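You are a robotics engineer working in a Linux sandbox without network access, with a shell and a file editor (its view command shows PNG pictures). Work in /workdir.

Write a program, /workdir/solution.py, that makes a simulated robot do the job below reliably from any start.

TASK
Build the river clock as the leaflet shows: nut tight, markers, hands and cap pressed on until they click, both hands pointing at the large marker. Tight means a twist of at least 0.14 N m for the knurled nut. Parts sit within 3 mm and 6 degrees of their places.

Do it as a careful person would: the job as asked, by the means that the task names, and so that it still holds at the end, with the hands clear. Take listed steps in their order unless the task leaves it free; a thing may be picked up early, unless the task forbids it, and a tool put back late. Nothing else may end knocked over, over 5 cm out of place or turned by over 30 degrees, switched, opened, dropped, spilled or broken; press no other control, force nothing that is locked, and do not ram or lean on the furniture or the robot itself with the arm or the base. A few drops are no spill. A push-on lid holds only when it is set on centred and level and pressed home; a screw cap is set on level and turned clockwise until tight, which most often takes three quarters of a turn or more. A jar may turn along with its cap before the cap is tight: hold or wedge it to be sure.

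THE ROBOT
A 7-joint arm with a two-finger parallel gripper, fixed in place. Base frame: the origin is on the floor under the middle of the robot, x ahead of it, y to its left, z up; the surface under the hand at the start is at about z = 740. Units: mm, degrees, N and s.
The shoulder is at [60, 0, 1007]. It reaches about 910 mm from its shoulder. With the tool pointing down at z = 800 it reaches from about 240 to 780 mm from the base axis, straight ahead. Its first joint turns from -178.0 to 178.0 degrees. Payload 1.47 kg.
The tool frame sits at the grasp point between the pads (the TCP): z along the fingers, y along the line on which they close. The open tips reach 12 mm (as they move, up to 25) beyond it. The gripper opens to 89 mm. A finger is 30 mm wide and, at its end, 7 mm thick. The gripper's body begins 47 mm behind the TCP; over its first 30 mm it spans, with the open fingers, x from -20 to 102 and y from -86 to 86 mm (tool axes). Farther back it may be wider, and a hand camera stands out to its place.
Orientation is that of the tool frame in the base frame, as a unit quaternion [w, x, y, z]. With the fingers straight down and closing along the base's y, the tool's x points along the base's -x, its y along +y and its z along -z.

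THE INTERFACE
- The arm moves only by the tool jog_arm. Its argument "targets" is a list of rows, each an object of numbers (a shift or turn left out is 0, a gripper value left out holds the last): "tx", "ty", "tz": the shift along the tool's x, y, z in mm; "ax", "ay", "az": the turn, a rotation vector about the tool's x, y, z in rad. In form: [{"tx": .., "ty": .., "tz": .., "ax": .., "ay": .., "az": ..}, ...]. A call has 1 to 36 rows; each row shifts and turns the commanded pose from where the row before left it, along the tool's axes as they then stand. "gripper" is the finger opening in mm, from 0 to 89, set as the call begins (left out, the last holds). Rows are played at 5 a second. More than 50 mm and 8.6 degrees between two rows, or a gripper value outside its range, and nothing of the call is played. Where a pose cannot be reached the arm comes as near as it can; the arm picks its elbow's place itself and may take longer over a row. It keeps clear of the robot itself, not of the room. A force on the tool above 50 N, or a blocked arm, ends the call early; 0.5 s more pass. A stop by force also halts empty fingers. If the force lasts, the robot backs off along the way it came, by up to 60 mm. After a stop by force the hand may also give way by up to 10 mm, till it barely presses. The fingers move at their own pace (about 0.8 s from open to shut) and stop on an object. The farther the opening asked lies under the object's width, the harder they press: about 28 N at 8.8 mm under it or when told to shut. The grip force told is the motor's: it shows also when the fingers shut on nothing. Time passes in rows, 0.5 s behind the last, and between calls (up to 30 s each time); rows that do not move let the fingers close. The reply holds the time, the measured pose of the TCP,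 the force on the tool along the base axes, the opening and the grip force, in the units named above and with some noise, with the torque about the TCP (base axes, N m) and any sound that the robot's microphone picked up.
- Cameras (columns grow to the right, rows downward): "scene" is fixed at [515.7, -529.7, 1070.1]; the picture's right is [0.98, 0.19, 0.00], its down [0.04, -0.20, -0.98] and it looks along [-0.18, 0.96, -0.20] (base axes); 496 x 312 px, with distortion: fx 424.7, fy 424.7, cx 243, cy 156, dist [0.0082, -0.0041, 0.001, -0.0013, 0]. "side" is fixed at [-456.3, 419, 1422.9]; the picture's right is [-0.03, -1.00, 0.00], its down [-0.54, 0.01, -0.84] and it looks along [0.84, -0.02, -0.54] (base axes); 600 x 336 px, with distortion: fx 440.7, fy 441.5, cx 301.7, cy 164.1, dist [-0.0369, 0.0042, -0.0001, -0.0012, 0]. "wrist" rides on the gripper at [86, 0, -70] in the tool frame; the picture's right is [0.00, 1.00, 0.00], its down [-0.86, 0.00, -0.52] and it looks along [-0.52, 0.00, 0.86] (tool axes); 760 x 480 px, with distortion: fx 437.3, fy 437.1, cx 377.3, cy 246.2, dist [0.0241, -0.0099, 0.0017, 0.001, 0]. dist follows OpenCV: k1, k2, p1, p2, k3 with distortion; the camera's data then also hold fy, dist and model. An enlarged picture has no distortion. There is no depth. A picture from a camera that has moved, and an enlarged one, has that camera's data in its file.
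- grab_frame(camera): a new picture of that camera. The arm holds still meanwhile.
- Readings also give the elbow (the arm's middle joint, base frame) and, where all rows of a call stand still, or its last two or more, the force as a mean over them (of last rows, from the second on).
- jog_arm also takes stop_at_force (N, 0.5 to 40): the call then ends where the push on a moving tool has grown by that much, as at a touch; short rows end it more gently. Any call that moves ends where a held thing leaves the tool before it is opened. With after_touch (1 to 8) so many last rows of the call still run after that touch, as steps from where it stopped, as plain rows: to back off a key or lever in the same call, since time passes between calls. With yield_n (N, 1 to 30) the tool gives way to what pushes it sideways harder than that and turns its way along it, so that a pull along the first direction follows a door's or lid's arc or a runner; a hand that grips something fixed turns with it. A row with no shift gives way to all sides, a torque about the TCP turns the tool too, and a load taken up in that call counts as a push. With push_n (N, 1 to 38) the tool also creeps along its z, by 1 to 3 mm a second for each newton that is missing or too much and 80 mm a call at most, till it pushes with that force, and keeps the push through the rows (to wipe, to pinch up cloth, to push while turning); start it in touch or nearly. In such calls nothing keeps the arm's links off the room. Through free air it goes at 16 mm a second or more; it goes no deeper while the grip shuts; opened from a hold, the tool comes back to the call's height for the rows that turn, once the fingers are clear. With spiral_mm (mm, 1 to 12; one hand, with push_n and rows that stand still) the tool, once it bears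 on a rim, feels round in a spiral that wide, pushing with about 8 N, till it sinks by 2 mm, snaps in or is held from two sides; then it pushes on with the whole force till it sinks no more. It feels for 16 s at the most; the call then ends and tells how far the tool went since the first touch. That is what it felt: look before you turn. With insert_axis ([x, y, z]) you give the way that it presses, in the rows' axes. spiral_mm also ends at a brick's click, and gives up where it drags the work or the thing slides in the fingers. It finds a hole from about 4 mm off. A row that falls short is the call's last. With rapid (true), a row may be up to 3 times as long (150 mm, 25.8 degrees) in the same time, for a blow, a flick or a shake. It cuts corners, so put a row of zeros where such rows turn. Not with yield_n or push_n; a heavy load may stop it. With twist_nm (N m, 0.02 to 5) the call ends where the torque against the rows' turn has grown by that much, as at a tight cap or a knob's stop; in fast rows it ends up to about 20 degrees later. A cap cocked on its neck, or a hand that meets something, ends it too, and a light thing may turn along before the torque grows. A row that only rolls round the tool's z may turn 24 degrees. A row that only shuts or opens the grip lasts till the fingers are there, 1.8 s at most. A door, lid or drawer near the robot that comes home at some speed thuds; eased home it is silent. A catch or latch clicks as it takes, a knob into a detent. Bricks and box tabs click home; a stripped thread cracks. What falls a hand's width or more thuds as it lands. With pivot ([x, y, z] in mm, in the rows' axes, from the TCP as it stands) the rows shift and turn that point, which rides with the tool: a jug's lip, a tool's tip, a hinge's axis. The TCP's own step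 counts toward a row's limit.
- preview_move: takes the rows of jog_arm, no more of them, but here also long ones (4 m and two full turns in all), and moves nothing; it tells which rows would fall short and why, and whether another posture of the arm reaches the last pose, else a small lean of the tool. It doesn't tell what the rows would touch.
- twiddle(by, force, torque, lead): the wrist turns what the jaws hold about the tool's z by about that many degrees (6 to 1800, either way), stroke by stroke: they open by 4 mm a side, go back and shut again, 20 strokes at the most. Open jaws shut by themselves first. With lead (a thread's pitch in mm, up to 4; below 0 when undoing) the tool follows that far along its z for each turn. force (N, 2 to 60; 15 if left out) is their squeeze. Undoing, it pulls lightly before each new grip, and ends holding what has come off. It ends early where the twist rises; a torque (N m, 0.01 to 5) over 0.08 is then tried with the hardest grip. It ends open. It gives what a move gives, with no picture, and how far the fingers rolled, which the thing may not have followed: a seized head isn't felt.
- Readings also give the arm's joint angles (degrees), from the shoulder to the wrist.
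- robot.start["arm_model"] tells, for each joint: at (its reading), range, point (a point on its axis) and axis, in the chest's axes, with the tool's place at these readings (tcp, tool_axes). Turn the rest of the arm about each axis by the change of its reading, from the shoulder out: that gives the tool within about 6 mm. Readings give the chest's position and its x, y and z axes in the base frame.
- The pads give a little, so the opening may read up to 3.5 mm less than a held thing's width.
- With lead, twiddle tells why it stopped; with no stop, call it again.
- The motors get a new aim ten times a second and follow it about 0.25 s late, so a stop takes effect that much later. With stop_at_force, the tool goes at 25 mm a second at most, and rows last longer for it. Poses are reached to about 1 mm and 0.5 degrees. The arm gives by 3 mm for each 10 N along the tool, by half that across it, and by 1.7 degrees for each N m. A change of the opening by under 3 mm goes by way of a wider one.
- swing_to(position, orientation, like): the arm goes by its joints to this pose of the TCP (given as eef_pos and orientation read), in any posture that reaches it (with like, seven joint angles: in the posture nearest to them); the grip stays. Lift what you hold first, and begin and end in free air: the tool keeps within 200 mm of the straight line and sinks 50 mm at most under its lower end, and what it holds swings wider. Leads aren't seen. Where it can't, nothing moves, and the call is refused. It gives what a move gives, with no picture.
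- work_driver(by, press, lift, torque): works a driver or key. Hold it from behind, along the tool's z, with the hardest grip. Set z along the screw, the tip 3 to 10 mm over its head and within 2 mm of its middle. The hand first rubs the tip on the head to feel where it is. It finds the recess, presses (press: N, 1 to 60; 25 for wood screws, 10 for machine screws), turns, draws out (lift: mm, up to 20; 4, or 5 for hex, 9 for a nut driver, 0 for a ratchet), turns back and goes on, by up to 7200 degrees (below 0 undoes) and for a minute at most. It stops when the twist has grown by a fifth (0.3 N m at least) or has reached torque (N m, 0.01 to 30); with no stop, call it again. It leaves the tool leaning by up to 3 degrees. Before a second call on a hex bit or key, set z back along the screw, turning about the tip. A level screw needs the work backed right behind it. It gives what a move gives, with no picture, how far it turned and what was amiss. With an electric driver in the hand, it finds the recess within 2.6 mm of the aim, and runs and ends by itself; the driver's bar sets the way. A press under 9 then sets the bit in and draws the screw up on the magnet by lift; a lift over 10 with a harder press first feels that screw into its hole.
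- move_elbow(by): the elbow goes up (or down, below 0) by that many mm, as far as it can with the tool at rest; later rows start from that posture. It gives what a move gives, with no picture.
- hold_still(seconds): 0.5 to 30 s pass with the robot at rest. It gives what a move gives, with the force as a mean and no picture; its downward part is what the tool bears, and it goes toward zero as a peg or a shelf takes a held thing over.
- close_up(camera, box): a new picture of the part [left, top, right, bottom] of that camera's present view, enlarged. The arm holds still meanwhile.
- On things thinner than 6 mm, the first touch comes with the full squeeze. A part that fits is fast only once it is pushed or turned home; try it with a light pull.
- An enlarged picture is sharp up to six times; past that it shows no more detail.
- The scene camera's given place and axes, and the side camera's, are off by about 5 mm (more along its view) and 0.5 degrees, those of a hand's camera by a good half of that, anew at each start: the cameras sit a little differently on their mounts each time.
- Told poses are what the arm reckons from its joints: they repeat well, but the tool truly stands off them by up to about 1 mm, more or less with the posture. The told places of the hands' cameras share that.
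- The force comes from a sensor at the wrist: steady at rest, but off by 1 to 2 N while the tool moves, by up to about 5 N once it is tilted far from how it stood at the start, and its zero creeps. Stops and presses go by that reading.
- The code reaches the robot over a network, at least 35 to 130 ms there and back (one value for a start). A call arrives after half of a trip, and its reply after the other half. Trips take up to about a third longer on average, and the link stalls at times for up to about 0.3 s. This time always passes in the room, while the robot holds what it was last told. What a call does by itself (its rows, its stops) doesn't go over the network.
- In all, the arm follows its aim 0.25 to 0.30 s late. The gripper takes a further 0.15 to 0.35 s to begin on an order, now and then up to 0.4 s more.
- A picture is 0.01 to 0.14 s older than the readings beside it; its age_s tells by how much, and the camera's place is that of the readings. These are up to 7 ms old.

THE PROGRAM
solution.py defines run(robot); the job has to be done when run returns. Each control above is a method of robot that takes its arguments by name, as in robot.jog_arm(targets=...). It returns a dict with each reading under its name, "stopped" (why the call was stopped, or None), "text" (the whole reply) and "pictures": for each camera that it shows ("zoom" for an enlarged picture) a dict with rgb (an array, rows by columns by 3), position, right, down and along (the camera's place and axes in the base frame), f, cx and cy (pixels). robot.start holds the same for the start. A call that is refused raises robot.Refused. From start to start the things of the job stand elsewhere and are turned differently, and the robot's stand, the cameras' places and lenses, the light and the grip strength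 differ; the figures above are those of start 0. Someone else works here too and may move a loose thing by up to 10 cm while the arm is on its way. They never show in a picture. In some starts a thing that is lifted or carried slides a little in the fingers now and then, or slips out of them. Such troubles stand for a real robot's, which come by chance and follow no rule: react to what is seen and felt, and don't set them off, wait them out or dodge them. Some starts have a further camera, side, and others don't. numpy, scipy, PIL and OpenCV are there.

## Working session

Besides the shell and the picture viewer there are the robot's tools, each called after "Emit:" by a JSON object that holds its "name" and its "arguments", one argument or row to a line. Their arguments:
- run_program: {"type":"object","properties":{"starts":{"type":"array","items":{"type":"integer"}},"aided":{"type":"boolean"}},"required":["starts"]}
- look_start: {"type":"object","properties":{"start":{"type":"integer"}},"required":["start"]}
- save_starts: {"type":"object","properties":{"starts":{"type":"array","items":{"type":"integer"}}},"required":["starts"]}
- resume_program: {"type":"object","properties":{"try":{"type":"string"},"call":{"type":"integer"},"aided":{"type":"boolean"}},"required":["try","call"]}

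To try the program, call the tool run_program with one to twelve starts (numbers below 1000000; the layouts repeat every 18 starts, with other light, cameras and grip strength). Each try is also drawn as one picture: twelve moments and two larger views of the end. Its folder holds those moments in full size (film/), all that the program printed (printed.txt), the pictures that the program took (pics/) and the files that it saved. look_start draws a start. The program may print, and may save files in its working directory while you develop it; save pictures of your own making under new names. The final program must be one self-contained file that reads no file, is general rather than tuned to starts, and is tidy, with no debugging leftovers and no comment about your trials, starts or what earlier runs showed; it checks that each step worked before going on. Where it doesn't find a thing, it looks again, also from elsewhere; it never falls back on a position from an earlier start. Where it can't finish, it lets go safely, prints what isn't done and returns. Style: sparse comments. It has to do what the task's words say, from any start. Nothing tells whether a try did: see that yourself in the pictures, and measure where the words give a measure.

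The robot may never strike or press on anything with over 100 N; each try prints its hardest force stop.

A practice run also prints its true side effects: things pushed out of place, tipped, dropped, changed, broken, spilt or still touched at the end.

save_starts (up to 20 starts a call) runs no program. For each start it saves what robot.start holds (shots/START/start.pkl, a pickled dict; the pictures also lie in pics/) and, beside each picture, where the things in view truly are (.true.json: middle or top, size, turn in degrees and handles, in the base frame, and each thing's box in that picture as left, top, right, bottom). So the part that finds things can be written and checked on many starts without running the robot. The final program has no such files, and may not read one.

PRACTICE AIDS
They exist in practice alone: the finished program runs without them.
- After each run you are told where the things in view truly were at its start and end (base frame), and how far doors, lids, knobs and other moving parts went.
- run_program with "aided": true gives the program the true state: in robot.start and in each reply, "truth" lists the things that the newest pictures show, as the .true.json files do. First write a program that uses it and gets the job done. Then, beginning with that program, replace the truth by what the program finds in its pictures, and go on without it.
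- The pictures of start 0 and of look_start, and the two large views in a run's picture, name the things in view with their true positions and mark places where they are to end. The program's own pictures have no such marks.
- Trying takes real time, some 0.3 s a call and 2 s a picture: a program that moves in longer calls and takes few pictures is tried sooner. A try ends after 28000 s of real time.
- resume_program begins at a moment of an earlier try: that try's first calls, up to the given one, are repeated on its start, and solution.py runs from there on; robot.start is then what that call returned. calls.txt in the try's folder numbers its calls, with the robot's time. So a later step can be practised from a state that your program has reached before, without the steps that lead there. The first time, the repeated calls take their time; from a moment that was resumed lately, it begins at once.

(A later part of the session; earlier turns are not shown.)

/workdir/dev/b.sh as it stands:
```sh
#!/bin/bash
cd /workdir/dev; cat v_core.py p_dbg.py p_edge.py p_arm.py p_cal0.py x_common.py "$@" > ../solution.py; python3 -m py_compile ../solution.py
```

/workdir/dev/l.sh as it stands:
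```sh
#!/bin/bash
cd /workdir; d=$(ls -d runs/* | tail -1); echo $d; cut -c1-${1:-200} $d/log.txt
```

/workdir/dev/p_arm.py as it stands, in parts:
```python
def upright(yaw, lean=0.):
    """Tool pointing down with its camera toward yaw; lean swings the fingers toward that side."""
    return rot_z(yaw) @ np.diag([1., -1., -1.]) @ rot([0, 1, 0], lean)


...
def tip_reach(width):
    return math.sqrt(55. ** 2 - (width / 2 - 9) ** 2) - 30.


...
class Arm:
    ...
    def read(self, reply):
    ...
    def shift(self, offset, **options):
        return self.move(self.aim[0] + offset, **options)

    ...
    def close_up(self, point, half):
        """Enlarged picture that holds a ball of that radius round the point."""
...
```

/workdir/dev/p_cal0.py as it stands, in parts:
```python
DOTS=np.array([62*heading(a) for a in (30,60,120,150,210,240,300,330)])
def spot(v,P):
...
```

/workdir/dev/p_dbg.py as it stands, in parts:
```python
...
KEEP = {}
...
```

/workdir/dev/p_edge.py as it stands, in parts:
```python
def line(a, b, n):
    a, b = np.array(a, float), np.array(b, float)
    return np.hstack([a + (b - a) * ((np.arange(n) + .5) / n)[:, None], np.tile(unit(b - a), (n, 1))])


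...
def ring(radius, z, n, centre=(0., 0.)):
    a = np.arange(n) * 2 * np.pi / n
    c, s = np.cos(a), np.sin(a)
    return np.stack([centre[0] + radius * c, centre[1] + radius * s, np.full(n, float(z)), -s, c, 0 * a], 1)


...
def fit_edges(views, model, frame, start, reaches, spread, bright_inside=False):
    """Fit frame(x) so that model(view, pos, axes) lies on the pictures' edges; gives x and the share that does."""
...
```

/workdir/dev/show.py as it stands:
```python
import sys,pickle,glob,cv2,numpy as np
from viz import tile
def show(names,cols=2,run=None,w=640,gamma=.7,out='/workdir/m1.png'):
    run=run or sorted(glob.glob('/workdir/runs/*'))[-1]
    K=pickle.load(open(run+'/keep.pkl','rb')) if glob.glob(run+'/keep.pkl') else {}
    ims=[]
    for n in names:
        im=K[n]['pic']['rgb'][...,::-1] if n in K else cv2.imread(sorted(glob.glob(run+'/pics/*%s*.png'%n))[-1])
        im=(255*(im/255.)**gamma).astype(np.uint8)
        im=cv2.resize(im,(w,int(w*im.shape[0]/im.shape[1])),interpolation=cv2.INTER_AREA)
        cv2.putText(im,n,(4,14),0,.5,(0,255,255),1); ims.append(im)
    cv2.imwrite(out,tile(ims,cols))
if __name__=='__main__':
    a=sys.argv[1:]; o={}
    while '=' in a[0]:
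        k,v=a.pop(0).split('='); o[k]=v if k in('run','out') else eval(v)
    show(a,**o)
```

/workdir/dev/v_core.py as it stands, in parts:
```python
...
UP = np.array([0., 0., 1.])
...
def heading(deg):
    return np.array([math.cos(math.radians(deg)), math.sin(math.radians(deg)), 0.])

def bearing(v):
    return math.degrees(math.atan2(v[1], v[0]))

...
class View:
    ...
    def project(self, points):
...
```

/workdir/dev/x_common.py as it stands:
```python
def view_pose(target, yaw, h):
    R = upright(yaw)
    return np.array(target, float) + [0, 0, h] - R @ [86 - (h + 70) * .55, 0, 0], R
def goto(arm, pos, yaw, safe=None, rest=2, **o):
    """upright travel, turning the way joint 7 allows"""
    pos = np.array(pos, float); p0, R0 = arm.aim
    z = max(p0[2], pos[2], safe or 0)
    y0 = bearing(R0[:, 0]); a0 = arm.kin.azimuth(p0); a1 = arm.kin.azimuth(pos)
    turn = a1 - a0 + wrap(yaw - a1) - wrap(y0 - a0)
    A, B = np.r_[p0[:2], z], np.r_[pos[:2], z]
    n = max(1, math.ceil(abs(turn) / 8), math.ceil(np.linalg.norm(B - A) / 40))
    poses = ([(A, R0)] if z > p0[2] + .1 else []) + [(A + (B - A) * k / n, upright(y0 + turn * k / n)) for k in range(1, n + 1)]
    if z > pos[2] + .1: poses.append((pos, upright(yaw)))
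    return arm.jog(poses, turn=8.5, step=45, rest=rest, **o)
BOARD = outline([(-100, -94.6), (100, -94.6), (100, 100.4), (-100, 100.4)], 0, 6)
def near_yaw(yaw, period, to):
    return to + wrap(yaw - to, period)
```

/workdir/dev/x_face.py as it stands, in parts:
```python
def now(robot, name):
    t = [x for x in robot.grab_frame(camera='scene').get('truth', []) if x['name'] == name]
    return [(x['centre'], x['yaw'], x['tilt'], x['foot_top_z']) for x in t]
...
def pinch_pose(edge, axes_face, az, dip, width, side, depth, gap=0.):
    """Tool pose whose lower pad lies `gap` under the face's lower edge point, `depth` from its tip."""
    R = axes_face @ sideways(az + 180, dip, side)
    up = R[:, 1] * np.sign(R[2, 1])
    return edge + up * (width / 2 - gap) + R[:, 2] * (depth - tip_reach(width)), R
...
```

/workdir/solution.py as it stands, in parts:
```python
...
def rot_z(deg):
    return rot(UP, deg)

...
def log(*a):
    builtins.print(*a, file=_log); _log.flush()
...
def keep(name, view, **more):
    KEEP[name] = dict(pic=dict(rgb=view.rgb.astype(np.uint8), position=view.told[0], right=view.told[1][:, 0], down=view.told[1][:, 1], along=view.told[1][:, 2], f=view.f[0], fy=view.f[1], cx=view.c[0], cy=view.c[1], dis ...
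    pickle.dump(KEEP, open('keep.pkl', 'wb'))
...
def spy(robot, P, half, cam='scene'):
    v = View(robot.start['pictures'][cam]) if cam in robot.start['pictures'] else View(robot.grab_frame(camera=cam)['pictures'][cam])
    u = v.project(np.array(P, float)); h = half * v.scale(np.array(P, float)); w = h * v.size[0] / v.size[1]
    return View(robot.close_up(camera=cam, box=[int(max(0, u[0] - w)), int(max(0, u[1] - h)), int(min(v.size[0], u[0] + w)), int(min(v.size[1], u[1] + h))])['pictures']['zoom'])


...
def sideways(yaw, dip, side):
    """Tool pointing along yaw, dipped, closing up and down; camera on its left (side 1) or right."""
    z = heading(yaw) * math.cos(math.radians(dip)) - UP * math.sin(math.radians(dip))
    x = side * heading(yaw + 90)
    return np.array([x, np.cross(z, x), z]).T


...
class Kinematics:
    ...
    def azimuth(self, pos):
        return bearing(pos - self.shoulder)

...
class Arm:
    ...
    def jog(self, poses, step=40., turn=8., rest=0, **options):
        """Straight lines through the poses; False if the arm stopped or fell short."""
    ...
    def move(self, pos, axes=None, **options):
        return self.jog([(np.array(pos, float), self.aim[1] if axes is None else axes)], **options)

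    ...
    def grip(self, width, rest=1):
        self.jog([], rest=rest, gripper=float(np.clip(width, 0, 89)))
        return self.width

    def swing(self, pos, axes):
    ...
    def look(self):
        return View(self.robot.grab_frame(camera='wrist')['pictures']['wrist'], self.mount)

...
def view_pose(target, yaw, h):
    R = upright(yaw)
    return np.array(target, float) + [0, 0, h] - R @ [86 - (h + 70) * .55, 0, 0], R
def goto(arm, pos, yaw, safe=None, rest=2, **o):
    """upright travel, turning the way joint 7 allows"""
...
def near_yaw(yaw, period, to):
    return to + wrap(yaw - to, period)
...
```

View /workdir/m1.png

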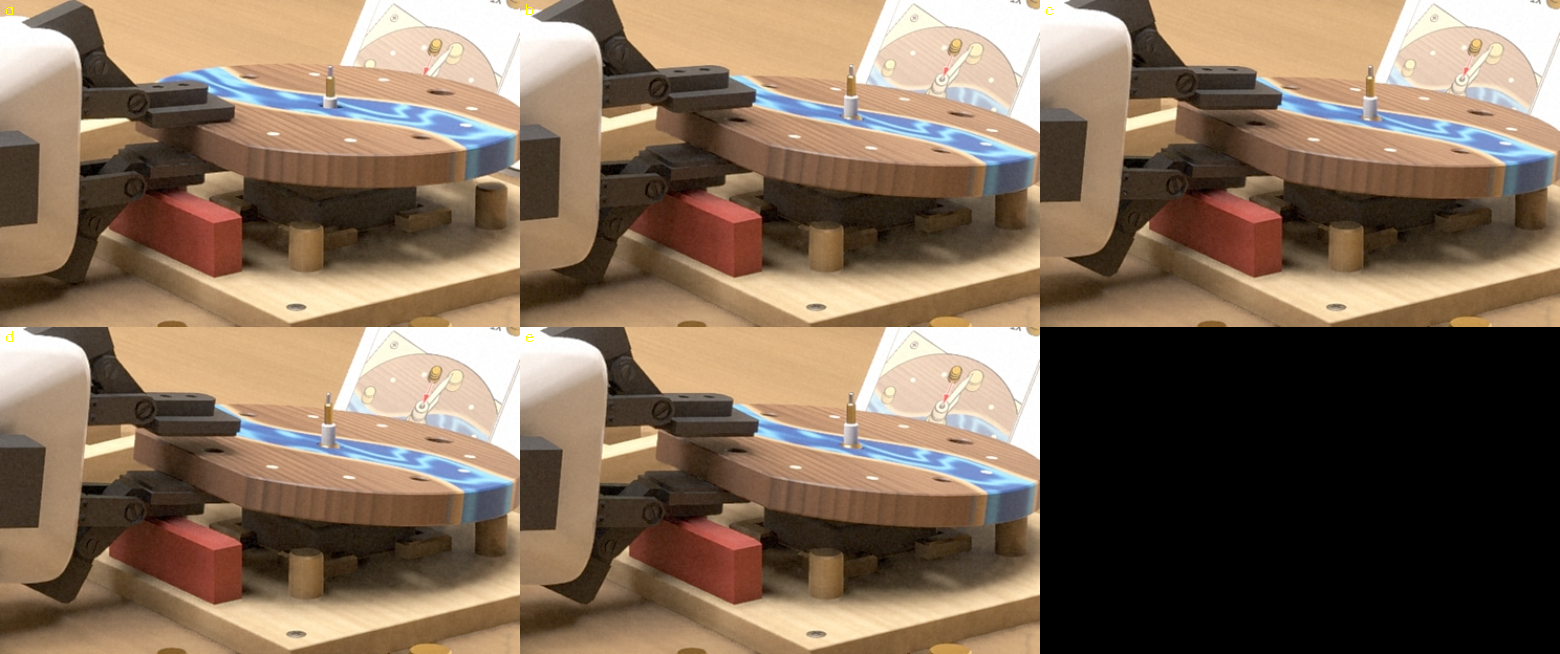

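```bash
cd /workdir/dev
cat > e7.py <<'EOF'
def run(robot):
    arm = Arm(robot); arm.mount = np.array([-0.6738, -1.5214, 1.0824, 0.2219, 0.4065, -0.2575])
    J, jyaw = np.array([377.8, 492.5, 752]), -44.7
    az, side = 262, 1
    R = sideways(jyaw + az + 180, 0, side); P = np.array([314.5, 445.1, 801.])
    arm.move(P + [0, 0, 12], R)
    edge = P + R[:, 2] * 5 - [0, 0, 7]
    def pose(z, dip, w, back=0):
        return pinch_pose(np.r_[edge[:2], z] - R[:, 2] * back, rot_z(jyaw), az, dip, w, side, 20.)
    arm.jog([pose(803, 0, 14), pose(800, 7, 14)], rest=1, stop_at_force=5., turn=2)
    log(now(robot, 'clock face')); keep('a', spy(robot, J + [-30, -30, 35], 70))
    arm.grip(21)
    log(now(robot, 'clock face'), now(robot, 'clock movement')); keep('b', spy(robot, J + [-30, -30, 35], 70))
    arm.jog([pose(793, 10, 21, 12)], rest=1, stop_at_force=5.)
    log(now(robot, 'clock face'), now(robot, 'clock movement')); keep('c', spy(robot, J + [-30, -30, 35], 70))
    arm.jog([pose(791, 12, 21, 22)], rest=1, stop_at_force=5.)
    log(now(robot, 'clock face'), now(robot, 'clock movement')); keep('d', spy(robot, J + [-30, -30, 35], 70))
    arm.jog([pose(797, 12, 21, 35), pose(880, 12, 21, 40)], rest=1)
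    log(now(robot, 'clock face'), now(robot, 'clock movement')); keep('e', spy(robot, J + [-30, -30, 35], 70))
    az = arm.kin.azimuth(J)
    for k, dy in enumerate((0, 90, -90)):
        yaw = near_yaw(jyaw, 90, az) + dy
        p, R = view_pose(J + [0, 0, 32], yaw, 120)
        if k == 0: arm.swing(p, R)
        goto(arm, p, yaw, gripper=89.); keep('top%d' % k, arm.look(), mount=arm.mount)
EOF
./b.sh x_face.py e7.py
```

```text
(no output)
```

Emit:
{"name": "resume_program", "arguments": {
  "try": "013_start0",
  "call": 78,
  "aided": true
}}

```text
start 0: the program ran to its end; ended at 136 s after 33 calls; force stops 0; side effects: none; picture: runs/015_start0/film.png
truly, at the start (base frame, mm): clock movement middle [204.0, 421.0, 774.0], turned 88.0 degrees; clock face middle [233.0, 632.0, 771.0], turned -24.0 degrees; washer middle [609.0, 173.0, 767.0], turned -123.0 degrees; large hour marker middle [436.0, 348.0, 748.0], turned -147.0 degrees; small hour marker middle [392.0, 399.0, 760.0], turned 54.0 degrees; small hour marker middle [397.0, 321.0, 748.0], turned -147.0 degrees; small hour marker middle [421.0, 153.0, 748.0], turned 34.0 degrees; knurled nut middle [520.0, 394.0, 744.0], turned -71.0 degrees; hour hand middle [666.0, 359.0, 744.0], turned 59.0 degrees; minute hand middle [587.0, 334.0, 744.0], turned -46.0 degrees; center cap middle [541.0, 357.0, 745.0], turned -52.0 degrees; drilled block middle [541.0, 217.0, 753.0], turned -33.0 degrees
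truly, at the end (base frame, mm): clock movement middle [378.0, 492.0, 786.0], turned 45.0 degrees; clock face middle [382.0, 496.0, 777.0], turned -45.0 degrees; washer middle [609.0, 173.0, 767.0], turned -123.0 degrees; large hour marker middle [436.0, 348.0, 748.0], turned -147.0 degrees; small hour marker middle [341.0, 328.0, 748.0], turned 55.0 degrees; small hour marker middle [397.0, 321.0, 748.0], turned -147.0 degrees; small hour marker middle [421.0, 153.0, 748.0], turned 34.0 degrees; knurled nut middle [520.0, 394.0, 744.0], turned -71.0 degrees; hour hand middle [666.0, 359.0, 744.0], turned 59.0 degrees; minute hand middle [587.0, 334.0, 744.0], turned -46.0 degrees; center cap middle [541.0, 357.0, 745.0], turned -52.0 degrees; leaflet middle [570.0, 634.0, 873.0], turned -39.0 degrees; drying rest middle [231.0, 627.0, 752.0], turned -36.0 degrees; drilled block middle [541.0, 217.0, 753.0], turned -33.0 degrees
```

```bash
cd /workdir/dev; ./l.sh 200 | tail -32; python3 show.py cols=3 w=520 gamma=.7 b c d e top0 top1
```

```text
runs/015_start0
 108 __init__ 314.6,444.9,801.1 d  F -0.6,1.1,-3.8 T 0.03,-0.03,-0.19 w 13.9 28
 109 move 314.7,445.5,812.8 d 0.2,0.4,-0.2 F -0.3,1.4,-3.8 T 0.04,-0.04,-0.17 w 13.9 28
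 111  314.6,445.9,807.7 d -0.6,0.2,0.1 F -0.7,0.9,-3.9 T 0.04,-0.06,-0.17 w 13.9 28
[([382.0, 496.0, 796.0], -45.0, 7, [778.0, 814.0])]
 113 grip 314.9,446.4,808.0 d -0.3,0.7,0.4 F -0.7,0.7,-2.5 T 0.13,-0.18,-0.14 w 20.7 0
[([382.0, 496.0, 791.0], -46.0, 8, [772.0, 811.0])] [([378.0, 492.0, 786.0], 45.0, 0, [752.0, 820.0])]
 115  306.4,439.9,805.1 d -0.1,0.9,0.9 F 0.0,1.8,0.6 T 0.11,-0.20,-0.18 w 20.4 0
[([381.0, 495.0, 789.0], -44.0, 7, [772.0, 806.0])] [([377.0, 492.0, 786.0], 45.0, 0, [752.0, 820.0])]
 117  299.1,433.5,802.8 d 0.3,0.3,0.5 F 1.4,1.3,0.5 T 0.16,-0.29,-0.15 w 20.4 0
[([381.0, 495.0, 787.0], -42.0, 7, [769.0, 806.0])] [([377.0, 491.0, 786.0], 45.0, 0, [752.0, 820.0])]
 119  283.9,422.8,891.8 d -0.6,0.5,0.5 F -0.6,0.7,-1.7 T 0.13,-0.22,-0.14 w 20.7 0
[([382.0, 496.0, 777.0], -45.0, 0, [770.0, 784.0])] [([378.0, 492.0, 786.0], 45.0, 0, [752.0, 820.0])]
 123 swing 390.5,505.9,903.8 d 106.0,83.6,12.5 F 0.2,-0.1,0.0 T 0.00,0.02,-0.01 w 20.7 0
 126 goto 390.9,505.5,903.9 d 0.1,-0.1,-0.1 F -0.4,-0.2,-0.1 T 0.02,-0.06,0.01 w 88.7 0
 130 goto 365.1,505.3,904.1 d 0.4,-0.2,0.1 F 0.1,-0.1,0.4 T -0.01,0.03,-0.01 w 88.7 0
 135 goto 391.0,479.0,904.4 d 0.1,-0.5,0.4 F -0.1,-0.1,0.4 T 0.02,-0.03,0.00 w 88.7 0
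```

View /workdir/m1.png

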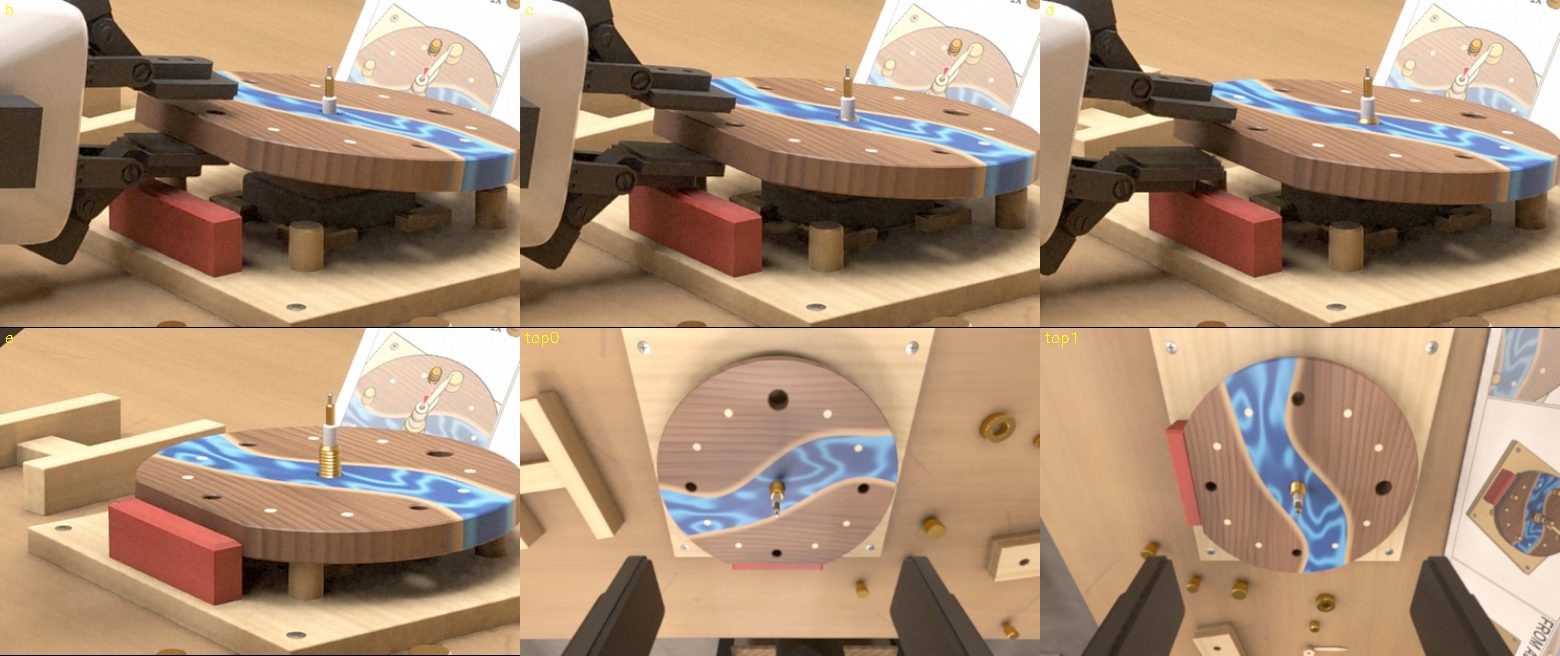

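```bash
cd /workdir/dev; tail -2 ../runs/015_start0/calls.txt; cat >> p_edge.py <<'EOF'


def turned(sections, bore=0., spacing=.7):
    """Edge model of a turned part made of (radius, bottom, top) cylinders, without the edges that it hides itself."""
    def model(view, pos, axes):
        eye = axes.T @ (view.pos - pos)
        edges = [ring(bore, sections[-1][2], int(7 * bore / spacing))] if bore else []
        for radius, low, high in sections:
            edges += [ring(radius, z, max(10, int(6 * radius / spacing))) for z in (low, high)]
            if math.hypot(*eye[:2]) > 2 * radius:
                for side in (-1, 1):
                    foot = radius * heading(bearing(eye) + side * math.degrees(math.acos(radius / math.hypot(*eye[:2]))))
                    edges.append(line(foot + low * UP, foot + high * UP, max(2, int((high - low) / spacing))))
        edges = np.vstack(edges)
        points = edges[:, :3]
        rays = eye - points
        rays[:, 2] += 1e-6
        nearest = -(points[:, :2] * rays[:, :2]).sum(1) / ((rays[:, :2] ** 2).sum(1) + 1e-9)
        seen = np.ones(len(edges), bool)
        for radius, low, high in sections:
            ends = np.sort([(z - points[:, 2]) / rays[:, 2] for z in (low + .05, high - .05)], axis=0).clip(0, 1)
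            closest = points + np.clip(nearest, *ends)[:, None] * rays
            seen &= (ends[1] <= ends[0]) | (np.hypot(*closest[:, :2].T) > radius - .01)
        return edges[seen]
    return model
EOF
cat >> x_common.py <<'EOF'
def now(robot, name):
    t = [x for x in robot.grab_frame(camera='wrist').get('truth', []) + robot.grab_frame(camera='scene').get('truth', []) if x['name'] == name]
    return sorted(set((tuple(x['centre']), x['yaw'], x['tilt'], tuple(x['foot_top_z'])) for x in t))
SHAFT = turned([(5, 33, 43.5), (3, 45, 54), (2, 54, 63), (1.1, 63, 68)], spacing=.4)
MODELS = dict(washer=turned([(12.5, 0, 2)], 5.5), nut=turned([(11, 0, 9)], 5), small=turned([(3.8, 0, 7), (6, 7, 17)]), large=turned([(5.8, 0, 7), (8, 7, 17)]), cap=turned([(6, 0, 9.5)]),
              hour=turned([(8, 0, 8)], 3.2), minute=turned([(7, 0, 8)], 2.2))
def measure(arm, model, P, yaw, half, mid, name, turns=(70, 0), h=75, zs=.3, **o):
    vs = []; P = np.array(P, float)
    for dy in turns:
        goto(arm, P + [0, 0, h + mid], yaw + dy, **o); vs.append(arm.close_up(P + [0, 0, mid], half)); keep(name + str(dy), vs[-1], mount=arm.mount)
    x, q = fit_edges(vs, model, level_frame, [*P, 0], (2.5, 1.2, .6, .4), np.array([5, 5, zs, .01]))
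    log('measured', name, x[:3], round(q, 2)); KEEP[name + '0']['x'] = x; keep(name + '0', vs[-1], mount=arm.mount, x=x)
    return x[:3]
def take(arm, P, yaw, width, tip, rise=60, dz=1., squeeze=0.):
    """P = foot of part; tip = height of finger tips over the foot"""
    arm.move(P + [0, 0, tip + tip_reach(width) + dz], upright(yaw), step=25, rest=2, stop_at_force=8.)
    arm.grip(squeeze); off = arm.axes.T @ (P - arm.pos); log('off', off); off[1] = 0
    arm.shift([0, 0, rise], rest=1)
    return off
EOF
sed -i '/^def now(robot/,+2d' x_face.py
cat > e8.py <<'EOF'
def run(robot):
    arm = Arm(robot); arm.mount = np.array([-0.6738, -1.5214, 1.0824, 0.2219, 0.4065, -0.2575])
    J, jyaw = np.array([377.8, 492.5, 752]), -44.7
    yaw = jyaw + 90
    S = measure(arm, SHAFT, J, yaw, 24, 50, 'shaft', h=60, gripper=60.)
    W = measure(arm, MODELS['washer'], [609, 173, 766], 57, 22, 1, 'washer', turns=(-70, 0), safe=880, gripper=36.)
    off = take(arm, W, 57, 25, -2)
    keep('wh', arm.close_up(arm.pos + arm.axes @ off, 20), mount=arm.mount, pos=arm.pos, axes=arm.axes)
    R = upright(yaw); T = S - R @ off
    goto(arm, T + [0, 0, 74], yaw, safe=880); keep('wo', arm.close_up(S + [0, 0, 62], 26), mount=arm.mount, pos=arm.pos, axes=arm.axes)
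    arm.move(T + [0, 0, 30], step=5, rest=2, stop_at_force=3.)
    log('washer z', (arm.pos + arm.axes @ off)[2]); keep('wd', spy(robot, S + [0, 0, 40], 28))
    arm.grip(36); arm.shift([0, 0, 60]); log(now(robot, 'washer'))
    N = measure(arm, MODELS['nut'], [520, 394, 740], yaw, 20, 5, 'nut', turns=(-70, 0), safe=880, gripper=34.)
    off = take(arm, N, yaw, 22, 1.5)
    keep('nh', arm.close_up(arm.pos + arm.axes @ (off - [0, 0, 5]), 20), mount=arm.mount, pos=arm.pos, axes=arm.axes)
    T = S - R @ off
    goto(arm, T + [0, 0, 74], yaw, safe=880); keep('no', arm.close_up(S + [0, 0, 66], 26), mount=arm.mount, pos=arm.pos, axes=arm.axes)
    arm.move(T + [0, 0, 30], step=5, rest=2, stop_at_force=3.)
    log('nut z', (arm.pos + arm.axes @ off)[2], now(robot, 'knurled nut')); keep('nd', spy(robot, S + [0, 0, 40], 28))
    log('STATE', S, off)
EOF
./b.sh e8.py
```

```text
110 135.4 s jog_arm
111 135.5 s grab_frame
```

Emit:
{"name": "resume_program", "arguments": {
  "try": "015_start0",
  "call": 110,
  "aided": true
}}

```text
start 0: the program ran to its end; ended at 186 s after 37 calls; force stops 0; side effects: clock nut is still touched; picture: runs/016_start0/film.png
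truly, at the start (base frame, mm): clock movement middle [204.0, 421.0, 774.0], turned 88.0 degrees; clock face middle [233.0, 632.0, 771.0], turned -24.0 degrees; washer middle [609.0, 173.0, 767.0], turned -123.0 degrees; large hour marker middle [436.0, 348.0, 748.0], turned -147.0 degrees; small hour marker middle [392.0, 399.0, 760.0], turned 54.0 degrees; small hour marker middle [397.0, 321.0, 748.0], turned -147.0 degrees; small hour marker middle [421.0, 153.0, 748.0], turned 34.0 degrees; knurled nut middle [520.0, 394.0, 744.0], turned -71.0 degrees; hour hand middle [666.0, 359.0, 744.0], turned 59.0 degrees; minute hand middle [587.0, 334.0, 744.0], turned -46.0 degrees; center cap middle [541.0, 357.0, 745.0], turned -52.0 degrees; drilled block middle [541.0, 217.0, 753.0], turned -33.0 degrees
truly, at the end (base frame, mm): clock movement middle [378.0, 492.0, 786.0], turned 45.0 degrees; clock face middle [382.0, 496.0, 777.0], turned -45.0 degrees; washer middle [378.0, 492.0, 785.0], turned -135.0 degrees; large hour marker middle [436.0, 348.0, 748.0], turned -147.0 degrees; small hour marker middle [341.0, 328.0, 748.0], turned 55.0 degrees; small hour marker middle [397.0, 321.0, 748.0], turned -147.0 degrees; small hour marker middle [421.0, 153.0, 748.0], turned 34.0 degrees; knurled nut middle [378.0, 492.0, 796.0], turned -71.0 degrees; hour hand middle [666.0, 359.0, 744.0], turned 59.0 degrees; minute hand middle [587.0, 334.0, 744.0], turned -46.0 degrees; center cap middle [541.0, 357.0, 745.0], turned -52.0 degrees; drying rest middle [231.0, 627.0, 752.0], turned -36.0 degrees; leaflet middle [570.0, 634.0, 873.0], turned -39.0 degrees; drilled block middle [541.0, 217.0, 753.0], turned -33.0 degrees
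```

```bash
cd /workdir/dev; ./l.sh 200 | tail -32; python3 show.py cols=3 w=520 gamma=.7 shaft0 washer0 wh wo wd nut0 nh no nd
```

```text
runs/016_start0
 135 __init__ 391.0,479.0,904.5 d  F -0.1,-0.1,0.4 T 0.02,-0.03,0.00 w 88.7 0
 141 goto<measure 377.9,492.9,861.5 d 0.1,0.4,-0.5 F 0.2,0.1,-0.3 T 0.03,-0.02,0.00 w 60.0 0
 144 goto<measure 377.9,492.5,861.7 d 0.1,0.0,-0.3 F -0.0,-0.1,0.4 T -0.01,-0.01,0.00 w 60.0 0
measured shaft [377.8  492.63 751.61] 0.94
 148 goto<measure 608.7,172.9,842.7 d -0.3,-0.1,0.7 F 0.2,0.1,-0.5 T -0.03,-0.01,0.00 w 36.0 0
 151 goto<measure 608.0,173.5,842.2 d -1.0,0.5,0.2 F 0.2,0.0,-0.2 T -0.02,0.00,0.00 w 36.0 0
measured washer [608.45 173.98 766.16] 0.93
 155 move<take 607.7,174.0,790.2 d -0.7,0.0,0.2 F 0.1,-0.1,0.3 T 0.03,-0.02,0.00 w 36.0 0
 156 grip<take 607.6,174.0,790.3 d -0.8,0.0,0.3 F -0.1,-0.2,0.4 T 0.02,-0.02,0.00 w 24.8 28
off [ 0.49  0.64 24.14]
 157 move<shift 607.7,173.9,850.5 d -0.7,-0.1,0.5 F -0.3,-0.3,0.3 T 0.04,-0.06,0.00 w 24.8 28
 161 goto 377.5,492.8,849.8 d 0.0,0.5,0.0 F 0.0,-0.1,-0.2 T 0.04,-0.03,-0.01 w 24.8 28
 164 move 377.5,492.8,810.3 d 0.0,0.5,4.5 F 0.1,0.0,0.3 T 0.00,0.00,-0.01 w 24.8 29 stopped in row 10: TOUCH
washer z 786.1552207450482
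 165 grip 377.5,492.8,810.3 d 0.0,0.0,0.0 F 0.2,-0.0,0.1 T -0.02,0.02,0.00 w 36.0 0
 166 move<shift 376.8,492.9,870.6 d -0.7,0.1,0.3 F -0.2,0.2,0.2 T -0.03,-0.04,0.01 w 36.0 0
[((378.0, 492.0, 785.0), -135.0, 0, (784.0, 786.0))]
 170 goto<measure 519.9,393.6,820.2 d -0.1,-0.4,0.2 F 0.2,0.0,-0.3 T -0.02,0.02,0.00 w 34.3 0
 174 goto<measure 519.8,393.8,820.0 d -0.2,-0.2,0.0 F 0.2,0.1,0.0 T -0.01,0.04,0.00 w 34.3 0
measured nut [519.46 395.12 739.19] 0.88
 178 move<take 519.9,394.6,766.6 d 0.4,-0.5,-0.0 F 0.0,-0.0,0.0 T 0.02,-0.01,0.00 w 34.3 0
 179 grip<take 519.9,394.6,766.6 d 0.4,-0.5,-0.0 F 0.0,0.0,0.1 T 0.01,0.00,0.00 w 21.9 28
off [ 0.   -0.7  27.41]
 180 move<shift 519.1,395.0,827.1 d -0.4,-0.1,0.5 F 0.0,0.1,0.3 T -0.02,0.01,0.00 w 21.9 27
 183 goto 377.4,492.9,852.4 d -0.4,0.3,-0.6 F 0.1,0.2,-0.3 T -0.06,0.04,0.00 w 21.9 28
 186 move 377.4,492.7,817.9 d -0.4,0.1,8.9 F 0.6,0.6,0.7 T -0.01,0.02,0.01 w 21.9 28 stopped in row 9: TOUCH
nut z 790.4866857085544 [((378.0, 492.0, 796.0), -71.0, 0, (791.0, 800.0))]
STATE [377.8  492.63 751.61] [ 0.    0.   27.41]
```

View /workdir/m1.png

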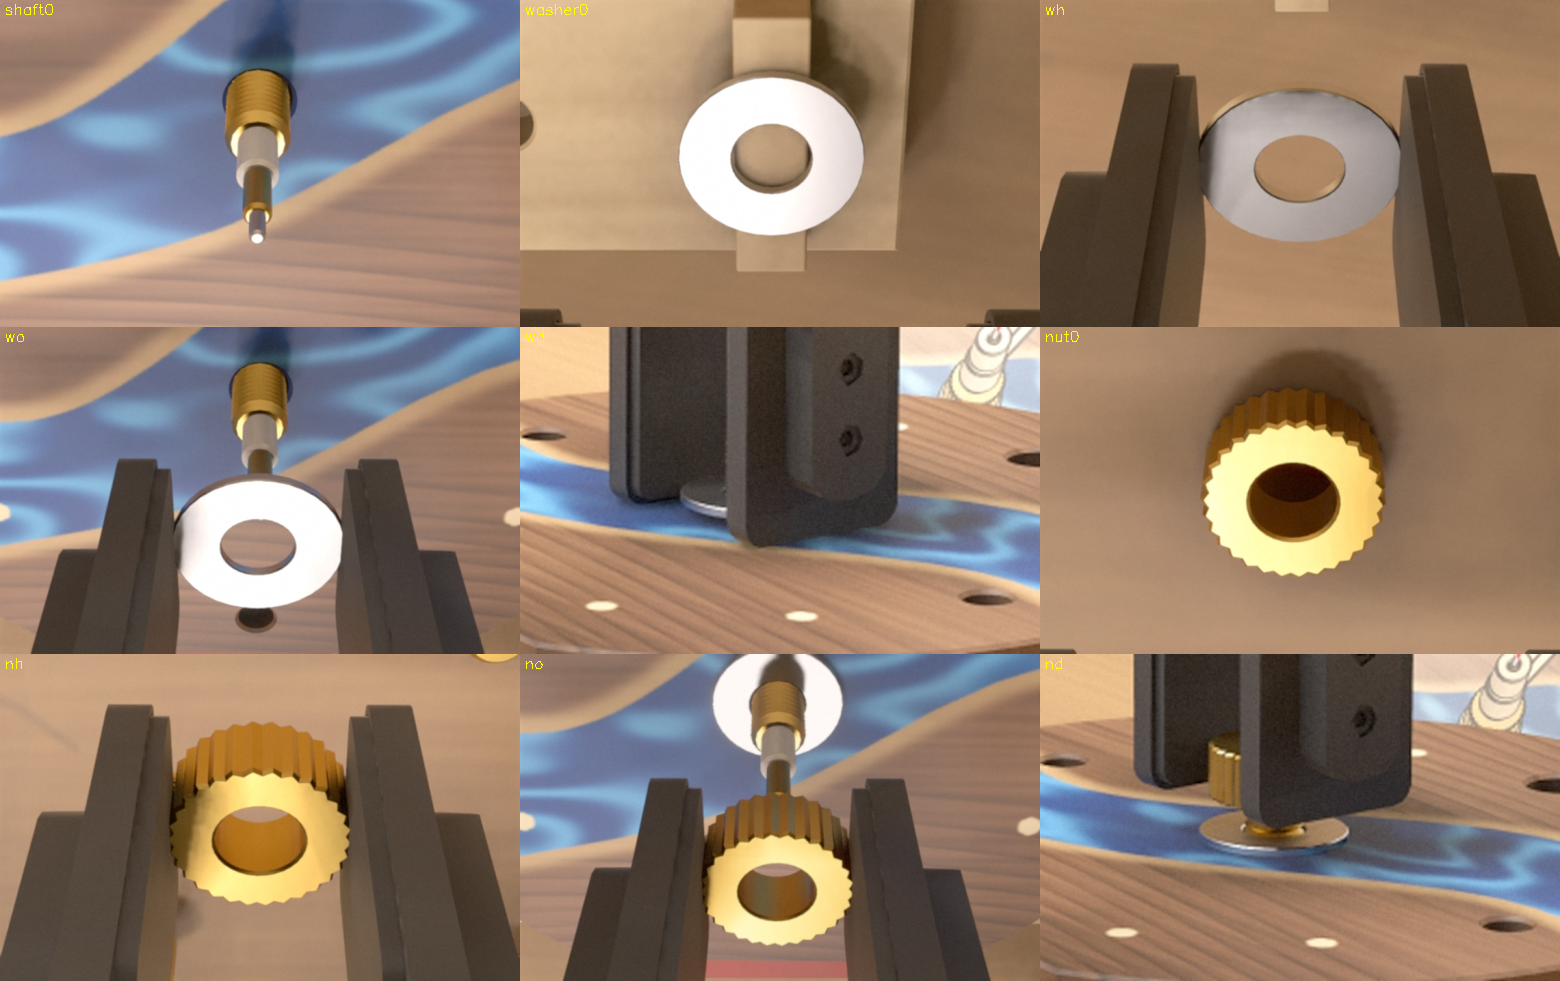

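```bash
cd /workdir/dev; tail -3 ../runs/016_start0/calls.txt; cat > e9.py <<'EOF'
JOINTS = True
def run(robot):
    arm = Arm(robot); arm.mount = np.array([-0.6738, -1.5214, 1.0824, 0.2219, 0.4065, -0.2575])
    S = np.array([377.8, 492.63, 751.61])
    for k in range(3):
        arm.jog([(arm.aim[0], rot_z(-60) @ arm.aim[1])], turn=15, rest=3, twist_nm=.2)
        log(now(robot, 'knurled nut'), now(robot, 'clock movement'))
    keep('a', spy(robot, S + [0, 0, 40], 28))
    for k in range(3):
        arm.read(robot.twiddle(by=360, force=20, torque=.22, lead=1.5)); 
        log(now(robot, 'knurled nut'), now(robot, 'clock movement'), now(robot, 'clock face'))
        keep('b%d' % k, spy(robot, S + [0, 0, 40], 28))
EOF
./b.sh e9.py
```

```text
145 185.9 s grab_frame
146 186.1 s grab_frame
147 186.2 s close_up
```

Emit:
{"name": "resume_program", "arguments": {
  "try": "016_start0",
  "call": 147,
  "aided": true
}}

```text
start 0: the program ran to its end; ended at 292 s after 45 calls; force stops 0; side effects: none; picture: runs/017_start0/film.png
truly, at the start (base frame, mm): clock movement middle [204.0, 421.0, 774.0], turned 88.0 degrees; clock face middle [233.0, 632.0, 771.0], turned -24.0 degrees; washer middle [609.0, 173.0, 767.0], turned -123.0 degrees; large hour marker middle [436.0, 348.0, 748.0], turned -147.0 degrees; small hour marker middle [392.0, 399.0, 760.0], turned 54.0 degrees; small hour marker middle [397.0, 321.0, 748.0], turned -147.0 degrees; small hour marker middle [421.0, 153.0, 748.0], turned 34.0 degrees; knurled nut middle [520.0, 394.0, 744.0], turned -71.0 degrees; hour hand middle [666.0, 359.0, 744.0], turned 59.0 degrees; minute hand middle [587.0, 334.0, 744.0], turned -46.0 degrees; center cap middle [541.0, 357.0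, 745.0], turned -52.0 degrees; drilled block middle [541.0, 217.0, 753.0], turned -33.0 degrees
truly, at the end (base frame, mm): clock movement middle [379.0, 491.0, 786.0], turned 45.0 degrees; clock face middle [383.0, 495.0, 777.0], turned -46.0 degrees; washer middle [379.0, 491.0, 785.0], turned -136.0 degrees; large hour marker middle [436.0, 348.0, 748.0], turned -147.0 degrees; small hour marker middle [341.0, 328.0, 748.0], turned 55.0 degrees; small hour marker middle [397.0, 321.0, 748.0], turned -147.0 degrees; small hour marker middle [421.0, 153.0, 748.0], turned 34.0 degrees; knurled nut middle [379.0, 491.0, 792.0], turned 114.0 degrees; hour hand middle [666.0, 359.0, 744.0], turned 59.0 degrees; minute hand middle [587.0, 334.0, 744.0], turned -46.0 degrees; center cap middle [541.0, 357.0, 745.0], turned -52.0 degrees; drying rest middle [231.0, 627.0, 752.0], turned -36.0 degrees; leaflet middle [570.0, 634.0, 873.0], turned -39.0 degrees; drilled block middle [541.0, 217.0, 753.0], turned -33.0 degrees
```

```bash
cd /workdir/dev; ./l.sh 500 | tail -32
```

```text
runs/017_start0
 186 __init__ 377.4,492.4,818.1 d  F 0.4,0.3,0.5 T 0.03,0.01,0.01 w 21.9 28 j 54,32,4,99,-2,49,14 14.16 times; it has an f, cx and cy of its own
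 188  377.4,492.4,818.0 d 0.0,0.0,-0.1 F -0.2,-0.6,0.3 T 0.09,-0.02,0.00 w 21.9 28 j 63,32,-7,98,5,50,69
[((378.0, 492.0, 796.0), -130.0, 0, (791.0, 800.0))] [((378.0, 492.0, 786.0), 44.0, 0, (752.0, 820.0))]
 191  377.6,492.8,817.7 d 0.2,0.4,-0.4 F -0.3,-0.4,0.1 T 0.01,-0.06,-0.02 w 21.9 28 j 72,34,-18,98,12,51,124
[((378.0, 491.0, 796.0), 170.0, 0, (791.0, 800.0))] [((378.0, 491.0, 786.0), 44.0, 0, (752.0, 820.0))]
 194  377.3,492.5,817.5 d -0.1,0.1,-0.6 F 0.6,0.0,-1.9 T -0.01,0.03,0.00 w 21.9 27 j 87,38,-36,97,26,55,175
[((377.0, 491.0, 796.0), 110.0, 0, (791.0, 800.0))] [((377.0, 491.0, 786.0), 45.0, 0, (752.0, 820.0))]
 231  378.4,492.9,816.0 d 1.0,0.5,-2.1 F 0.1,-0.4,0.2 T 0.05,0.01,-0.01 w 32.8 0 j 51,33,8,97,-6,51,15 fingers rolled: 360.0 strokes: 4
[((378.0, 491.0, 794.0), 111.0, 0, (790.0, 799.0))] [((378.0, 491.0, 786.0), 44.0, 0, (752.0, 820.0))] [((382.0, 495.0, 777.0), -46.0, 0, (770.0, 784.0))]
 260  378.1,492.3,815.2 d 0.7,-0.1,-2.9 F 0.1,-0.5,-0.2 T 0.06,0.01,0.00 w 32.8 0 j 47,33,12,98,-9,50,18 fingers rolled: 360.0 strokes: 4
[((378.0, 491.0, 793.0), 112.0, 0, (789.0, 798.0))] [((378.0, 491.0, 786.0), 44.0, 0, (752.0, 820.0))] [((382.0, 495.0, 777.0), -47.0, 0, (770.0, 784.0))]
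 290  378.9,492.2,814.3 d 1.5,-0.2,-3.8 F -0.1,-0.1,0.0 T 0.00,-0.03,0.00 w 33.7 0 j 45,34,14,98,-11,51,19 fingers rolled: 360.0 strokes: 4
[((379.0, 491.0, 792.0), 114.0, 0, (788.0, 797.0))] [((379.0, 491.0, 786.0), 45.0, 0, (752.0, 820.0))] [((383.0, 495.0, 777.0), -46.0, 0, (770.0, 784.0))]
```

```bash
cd /workdir/dev; tail -2 ../runs/017_start0/calls.txt; cat > e9.py <<'EOF'
JOINTS = True
def run(robot):
    arm = Arm(robot); arm.mount = np.array([-0.6738, -1.5214, 1.0824, 0.2219, 0.4065, -0.2575])
    S = np.array([377.8, 492.63, 751.61])
    arm.read(robot.twiddle(by=900, force=20, torque=.22, lead=1.)); log(arm.reply['text'][-300:], list(arm.reply)); arm.aim = arm.pos, arm.axes
    log(now(robot, 'knurled nut'), now(robot, 'clock movement'), now(robot, 'clock face'))
    keep('a', spy(robot, S + [0, 0, 40], 28))
    arm.grip(0); arm.jog([], rest=3)
    for k in range(4):
        arm.jog([(arm.aim[0], rot_z(-4) @ arm.aim[1])], turn=2, rest=3, twist_nm=.3); log(bearing(arm.axes[:, 0]))
    log(now(robot, 'knurled nut'), now(robot, 'clock movement'), now(robot, 'clock face'))
    arm.grip(34); arm.shift([0, 0, 70])
    log(now(robot, 'knurled nut'), now(robot, 'clock movement'), now(robot, 'clock face'))
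EOF
./b.sh e9.py
```

```text
191 291.4 s grab_frame
192 291.6 s close_up
```

Emit:
{"name": "resume_program", "arguments": {
  "try": "017_start0",
  "call": 192,
  "aided": true
}}

```text
start 0: the program ran to its end; ended at 368 s after 30 calls; force stops 0; side effects: none; picture: runs/018_start0/film.png
truly, at the start (base frame, mm): clock movement middle [204.0, 421.0, 774.0], turned 88.0 degrees; clock face middle [233.0, 632.0, 771.0], turned -24.0 degrees; washer middle [609.0, 173.0, 767.0], turned -123.0 degrees; large hour marker middle [436.0, 348.0, 748.0], turned -147.0 degrees; small hour marker middle [392.0, 399.0, 760.0], turned 54.0 degrees; small hour marker middle [397.0, 321.0, 748.0], turned -147.0 degrees; small hour marker middle [421.0, 153.0, 748.0], turned 34.0 degrees; knurled nut middle [520.0, 394.0, 744.0], turned -71.0 degrees; hour hand middle [666.0, 359.0, 744.0], turned 59.0 degrees; minute hand middle [587.0, 334.0, 744.0], turned -46.0 degrees; center cap middle [541.0, 357.0, 745.0], turned -52.0 degrees; drilled block middle [541.0, 217.0, 753.0], turned -33.0 degrees
truly, at the end (base frame, mm): clock movement middle [378.0, 491.0, 786.0], turned 44.0 degrees; clock face middle [383.0, 496.0, 777.0], turned -47.0 degrees; washer middle [378.0, 492.0, 785.0], turned -138.0 degrees; large hour marker middle [436.0, 348.0, 748.0], turned -147.0 degrees; small hour marker middle [341.0, 328.0, 748.0], turned 55.0 degrees; small hour marker middle [397.0, 321.0, 748.0], turned -147.0 degrees; small hour marker middle [421.0, 153.0, 748.0], turned 34.0 degrees; knurled nut middle [378.0, 491.0, 790.0], turned -77.0 degrees; hour hand middle [666.0, 359.0, 744.0], turned 59.0 degrees; minute hand middle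 [587.0, 334.0, 744.0], turned -46.0 degrees; center cap middle [541.0, 357.0, 745.0], turned -52.0 degrees; leaflet middle [570.0, 634.0, 873.0], turned -39.0 degrees; drying rest middle [231.0, 627.0, 752.0], turned -36.0 degrees; drilled block middle [541.0, 217.0, 753.0], turned -33.0 degrees
```

```bash
cd /workdir/dev; ./l.sh 700 | tail -32
```

```text
runs/018_start0
 292 __init__ 378.8,492.1,814.5 d  F -0.1,0.1,0.0 T -0.02,-0.03,0.00 w 33.7 0 j 45,34,14,98,-11,51,19 14.16 times; it has an f, cx and cy of its own
 353  377.9,492.6,812.9 d -0.9,0.5,-1.6 F -0.1,-0.2,0.4 T 0.02,-0.01,0.00 w 32.5 0 j 44,34,16,97,-13,52,21 fingers rolled: 900.0 strokes: 7
[-0.11, -0.16, 0.4]
torque: [0.02, -0.01, 0.0]
grip_width: 32.5
grip_force: 0.0
joint angles: [44.1, 34.2, 16.1, 97.1, -13.2, 51.7, 21.3]
elbow: [198.0, 153.9, 1221.1]
chest position: [0.0, -0.1, 1007.0]
chest axes: [[1.0, 0.0, 0.0], [0.0, 1.0, 0.0], [0.0, 0.0, 1.0]]
fingers rolled: 900.0
strokes: 7 ['stopped', 'text', 'time', 'eef_pos', 'orientation', 'wrist_force', 'mean force', 'torque', 'grip_width', 'grip_force', 'joint angles', 'elbow', 'chest position', 'chest axes', 'fingers rolled', 'strokes', 'truth', 'pictures']
[((378.0, 491.0, 790.0), -61.0, 0, (786.0, 795.0))] [((378.0, 491.0, 786.0), 44.0, 0, (752.0, 820.0))] [((383.0, 496.0, 777.0), -47.0, 0, (770.0, 784.0))]
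 356 grip 377.9,492.6,812.9 d 0.0,0.0,0.0 F -0.2,-0.1,0.6 T 0.00,-0.06,0.00 w 21.2 28 j 44,34,16,97,-13,52,21
 357  377.9,492.6,812.9 d 0.0,0.0,0.0 F -0.2,-0.0,0.6 T 0.00,-0.04,0.00 w 21.2 28 j 44,34,16,97,-13,52,21
 359  377.9,492.6,812.9 d 0.0,0.0,0.0 F -0.1,-0.1,0.3 T 0.04,0.00,0.06 w 21.2 28 j 45,34,15,97,-13,52,25
40.847537594980025
 360  378.0,492.6,812.9 d 0.1,0.0,0.0 F 0.3,-0.4,0.4 T 0.02,-0.01,0.06 w 21.2 28 j 45,34,15,97,-12,52,28
36.96828282815561
 362  378.0,492.6,812.9 d 0.1,0.0,0.0 F 0.2,-0.2,0.2 T 0.01,-0.01,0.06 w 21.2 28 j 46,34,14,97,-11,52,32
33.23497260715806
 364  378.1,492.6,812.8 d 0.2,0.0,-0.1 F -0.2,-0.1,0.4 T 0.03,-0.03,0.11 w 21.2 28 j 46,34,13,97,-11,52,35
28.951456201574192
[((378.0, 491.0, 790.0), -76.0, 0, (785.0, 794.0))] [((378.0, 491.0, 786.0), 44.0, 0, (752.0, 820.0))] [((383.0, 496.0, 777.0), -48.0, 0, (770.0, 784.0))]
 366 grip 378.1,492.6,812.8 d 0.2,0.0,-0.1 F -0.2,-0.2,0.5 T 0.03,-0.03,0.00 w 34.3 0 j 46,34,13,97,-11,52,35
 367 move<shift 377.1,492.1,883.2 d -0.8,-0.5,0.3 F 0.0,-0.4,-0.2 T 0.05,-0.01,-0.01 w 34.3 0 j 46,28,14,94,-9,61,34
[((378.0, 491.0, 790.0), -77.0, 0, (785.0, 794.0))] [((378.0, 491.0, 786.0), 44.0, 0, (752.0, 820.0))] [((383.0, 496.0, 777.0), -47.0, 0, (770.0, 784.0))]
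```

```bash
cd /workdir/dev; tail -2 ../runs/018_start0/calls.txt; cat >> x_common.py <<'EOF'
def fit_face(arm, c, fyaw, yaws, h=110):
    obs = []
    for y in yaws:
        p, R = view_pose(c, y, h); goto(arm, p, y, gripper=89.); v = arm.look()
        o = [(i, spot(v, P)) for i, P in enumerate(c + DOTS @ rot_z(fyaw).T)]; o = [x for x in o if x[1] is not None]
        obs.append((v, [x[0] for x in o], np.array([x[1] for x in o])))
        r = least_squares(lambda x: np.concatenate([(v.project(x[:3] + DOTS[i] @ rot_z(x[3]).T) - uv).ravel() for v, i, uv in obs[-1:]]), np.r_[c, fyaw], loss='soft_l1', f_scale=.3)
        log('face', y, len(o), r.x, np.sqrt(np.mean(r.fun ** 2)))
    r = least_squares(lambda x: np.concatenate([(v.project(x[:3] + DOTS[i] @ rot_z(x[3]).T) - uv).ravel() for v, i, uv in obs]), np.r_[c, fyaw], loss='soft_l1', f_scale=.3)
    return r.x[:3], r.x[3]
EOF
cat > e10.py <<'EOF'
def run(robot):
    arm = Arm(robot); arm.mount = np.array([-0.6738, -1.5214, 1.0824, 0.2219, 0.4065, -0.2575])
    S = np.array([377.9, 492.6, 751.61]); yaw = 45.3
    arm.move([377.9, 492.6, 812.8], rest=2, step=25)
    arm.grip(0)
    for k in range(12):
        arm.jog([(arm.aim[0], rot_z(-8) @ arm.aim[1])], turn=4, rest=2); log(bearing(arm.axes[:, 0]))
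        if arm.torque[2] > .24: break
    log(now(robot, 'knurled nut'), now(robot, 'clock movement'), now(robot, 'clock face'))
    arm.grip(34); arm.shift([0, 0, 70])
    c, fyaw = fit_face(arm, np.array([378.5, 492.5, 784]), -47, (yaw + 90, yaw))
    R = upright(yaw)
    for kind, P, a, err, spiral in (('small', [341, 328, 740], 0, [0, 0], 0), ('small', [397, 321, 740], 180, [1.2, 1.2], 1), ('small', [421, 153, 740], 270, [.9, 0], 0), ('large', [436, 348, 740], 90, [0, 0], 1)):
        M = measure(arm, MODELS[kind], P, yaw, 20, 9, 'mk%d_' % a, turns=(-60, 0), safe=860, gripper=28., zs=.1)
        off = take(arm, M, yaw, 12, 9)
        T = c + 62 * heading(fyaw + a) - R @ off + R @ [*err, 0]
        goto(arm, T + [0, 0, 4], yaw, safe=860)
        keep('over%d' % a, arm.close_up(arm.pos + arm.axes @ off, 20), mount=arm.mount, pos=arm.pos, axes=arm.axes)
        if spiral:
            arm.jog([], rest=4, push_n=22., spiral_mm=3.)
        else:
            arm.move(T - [0, 0, 12], step=2, stop_at_force=3.); log('depth', (T - arm.pos)[2])
            arm.shift([0, 0, -12], step=1, stop_at_force=20.)
        log('depth', (T - arm.pos)[2], arm.reply.keys() - set(_STD), now(robot, kind + ' hour marker'))
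        arm.jog([], rest=2)
        arm.grip(26); arm.shift([0, 0, 60])
    log('STATE', c, fyaw)
EOF
./b.sh e10.py
```

```text
221 368.1 s grab_frame
222 368.2 s grab_frame
```

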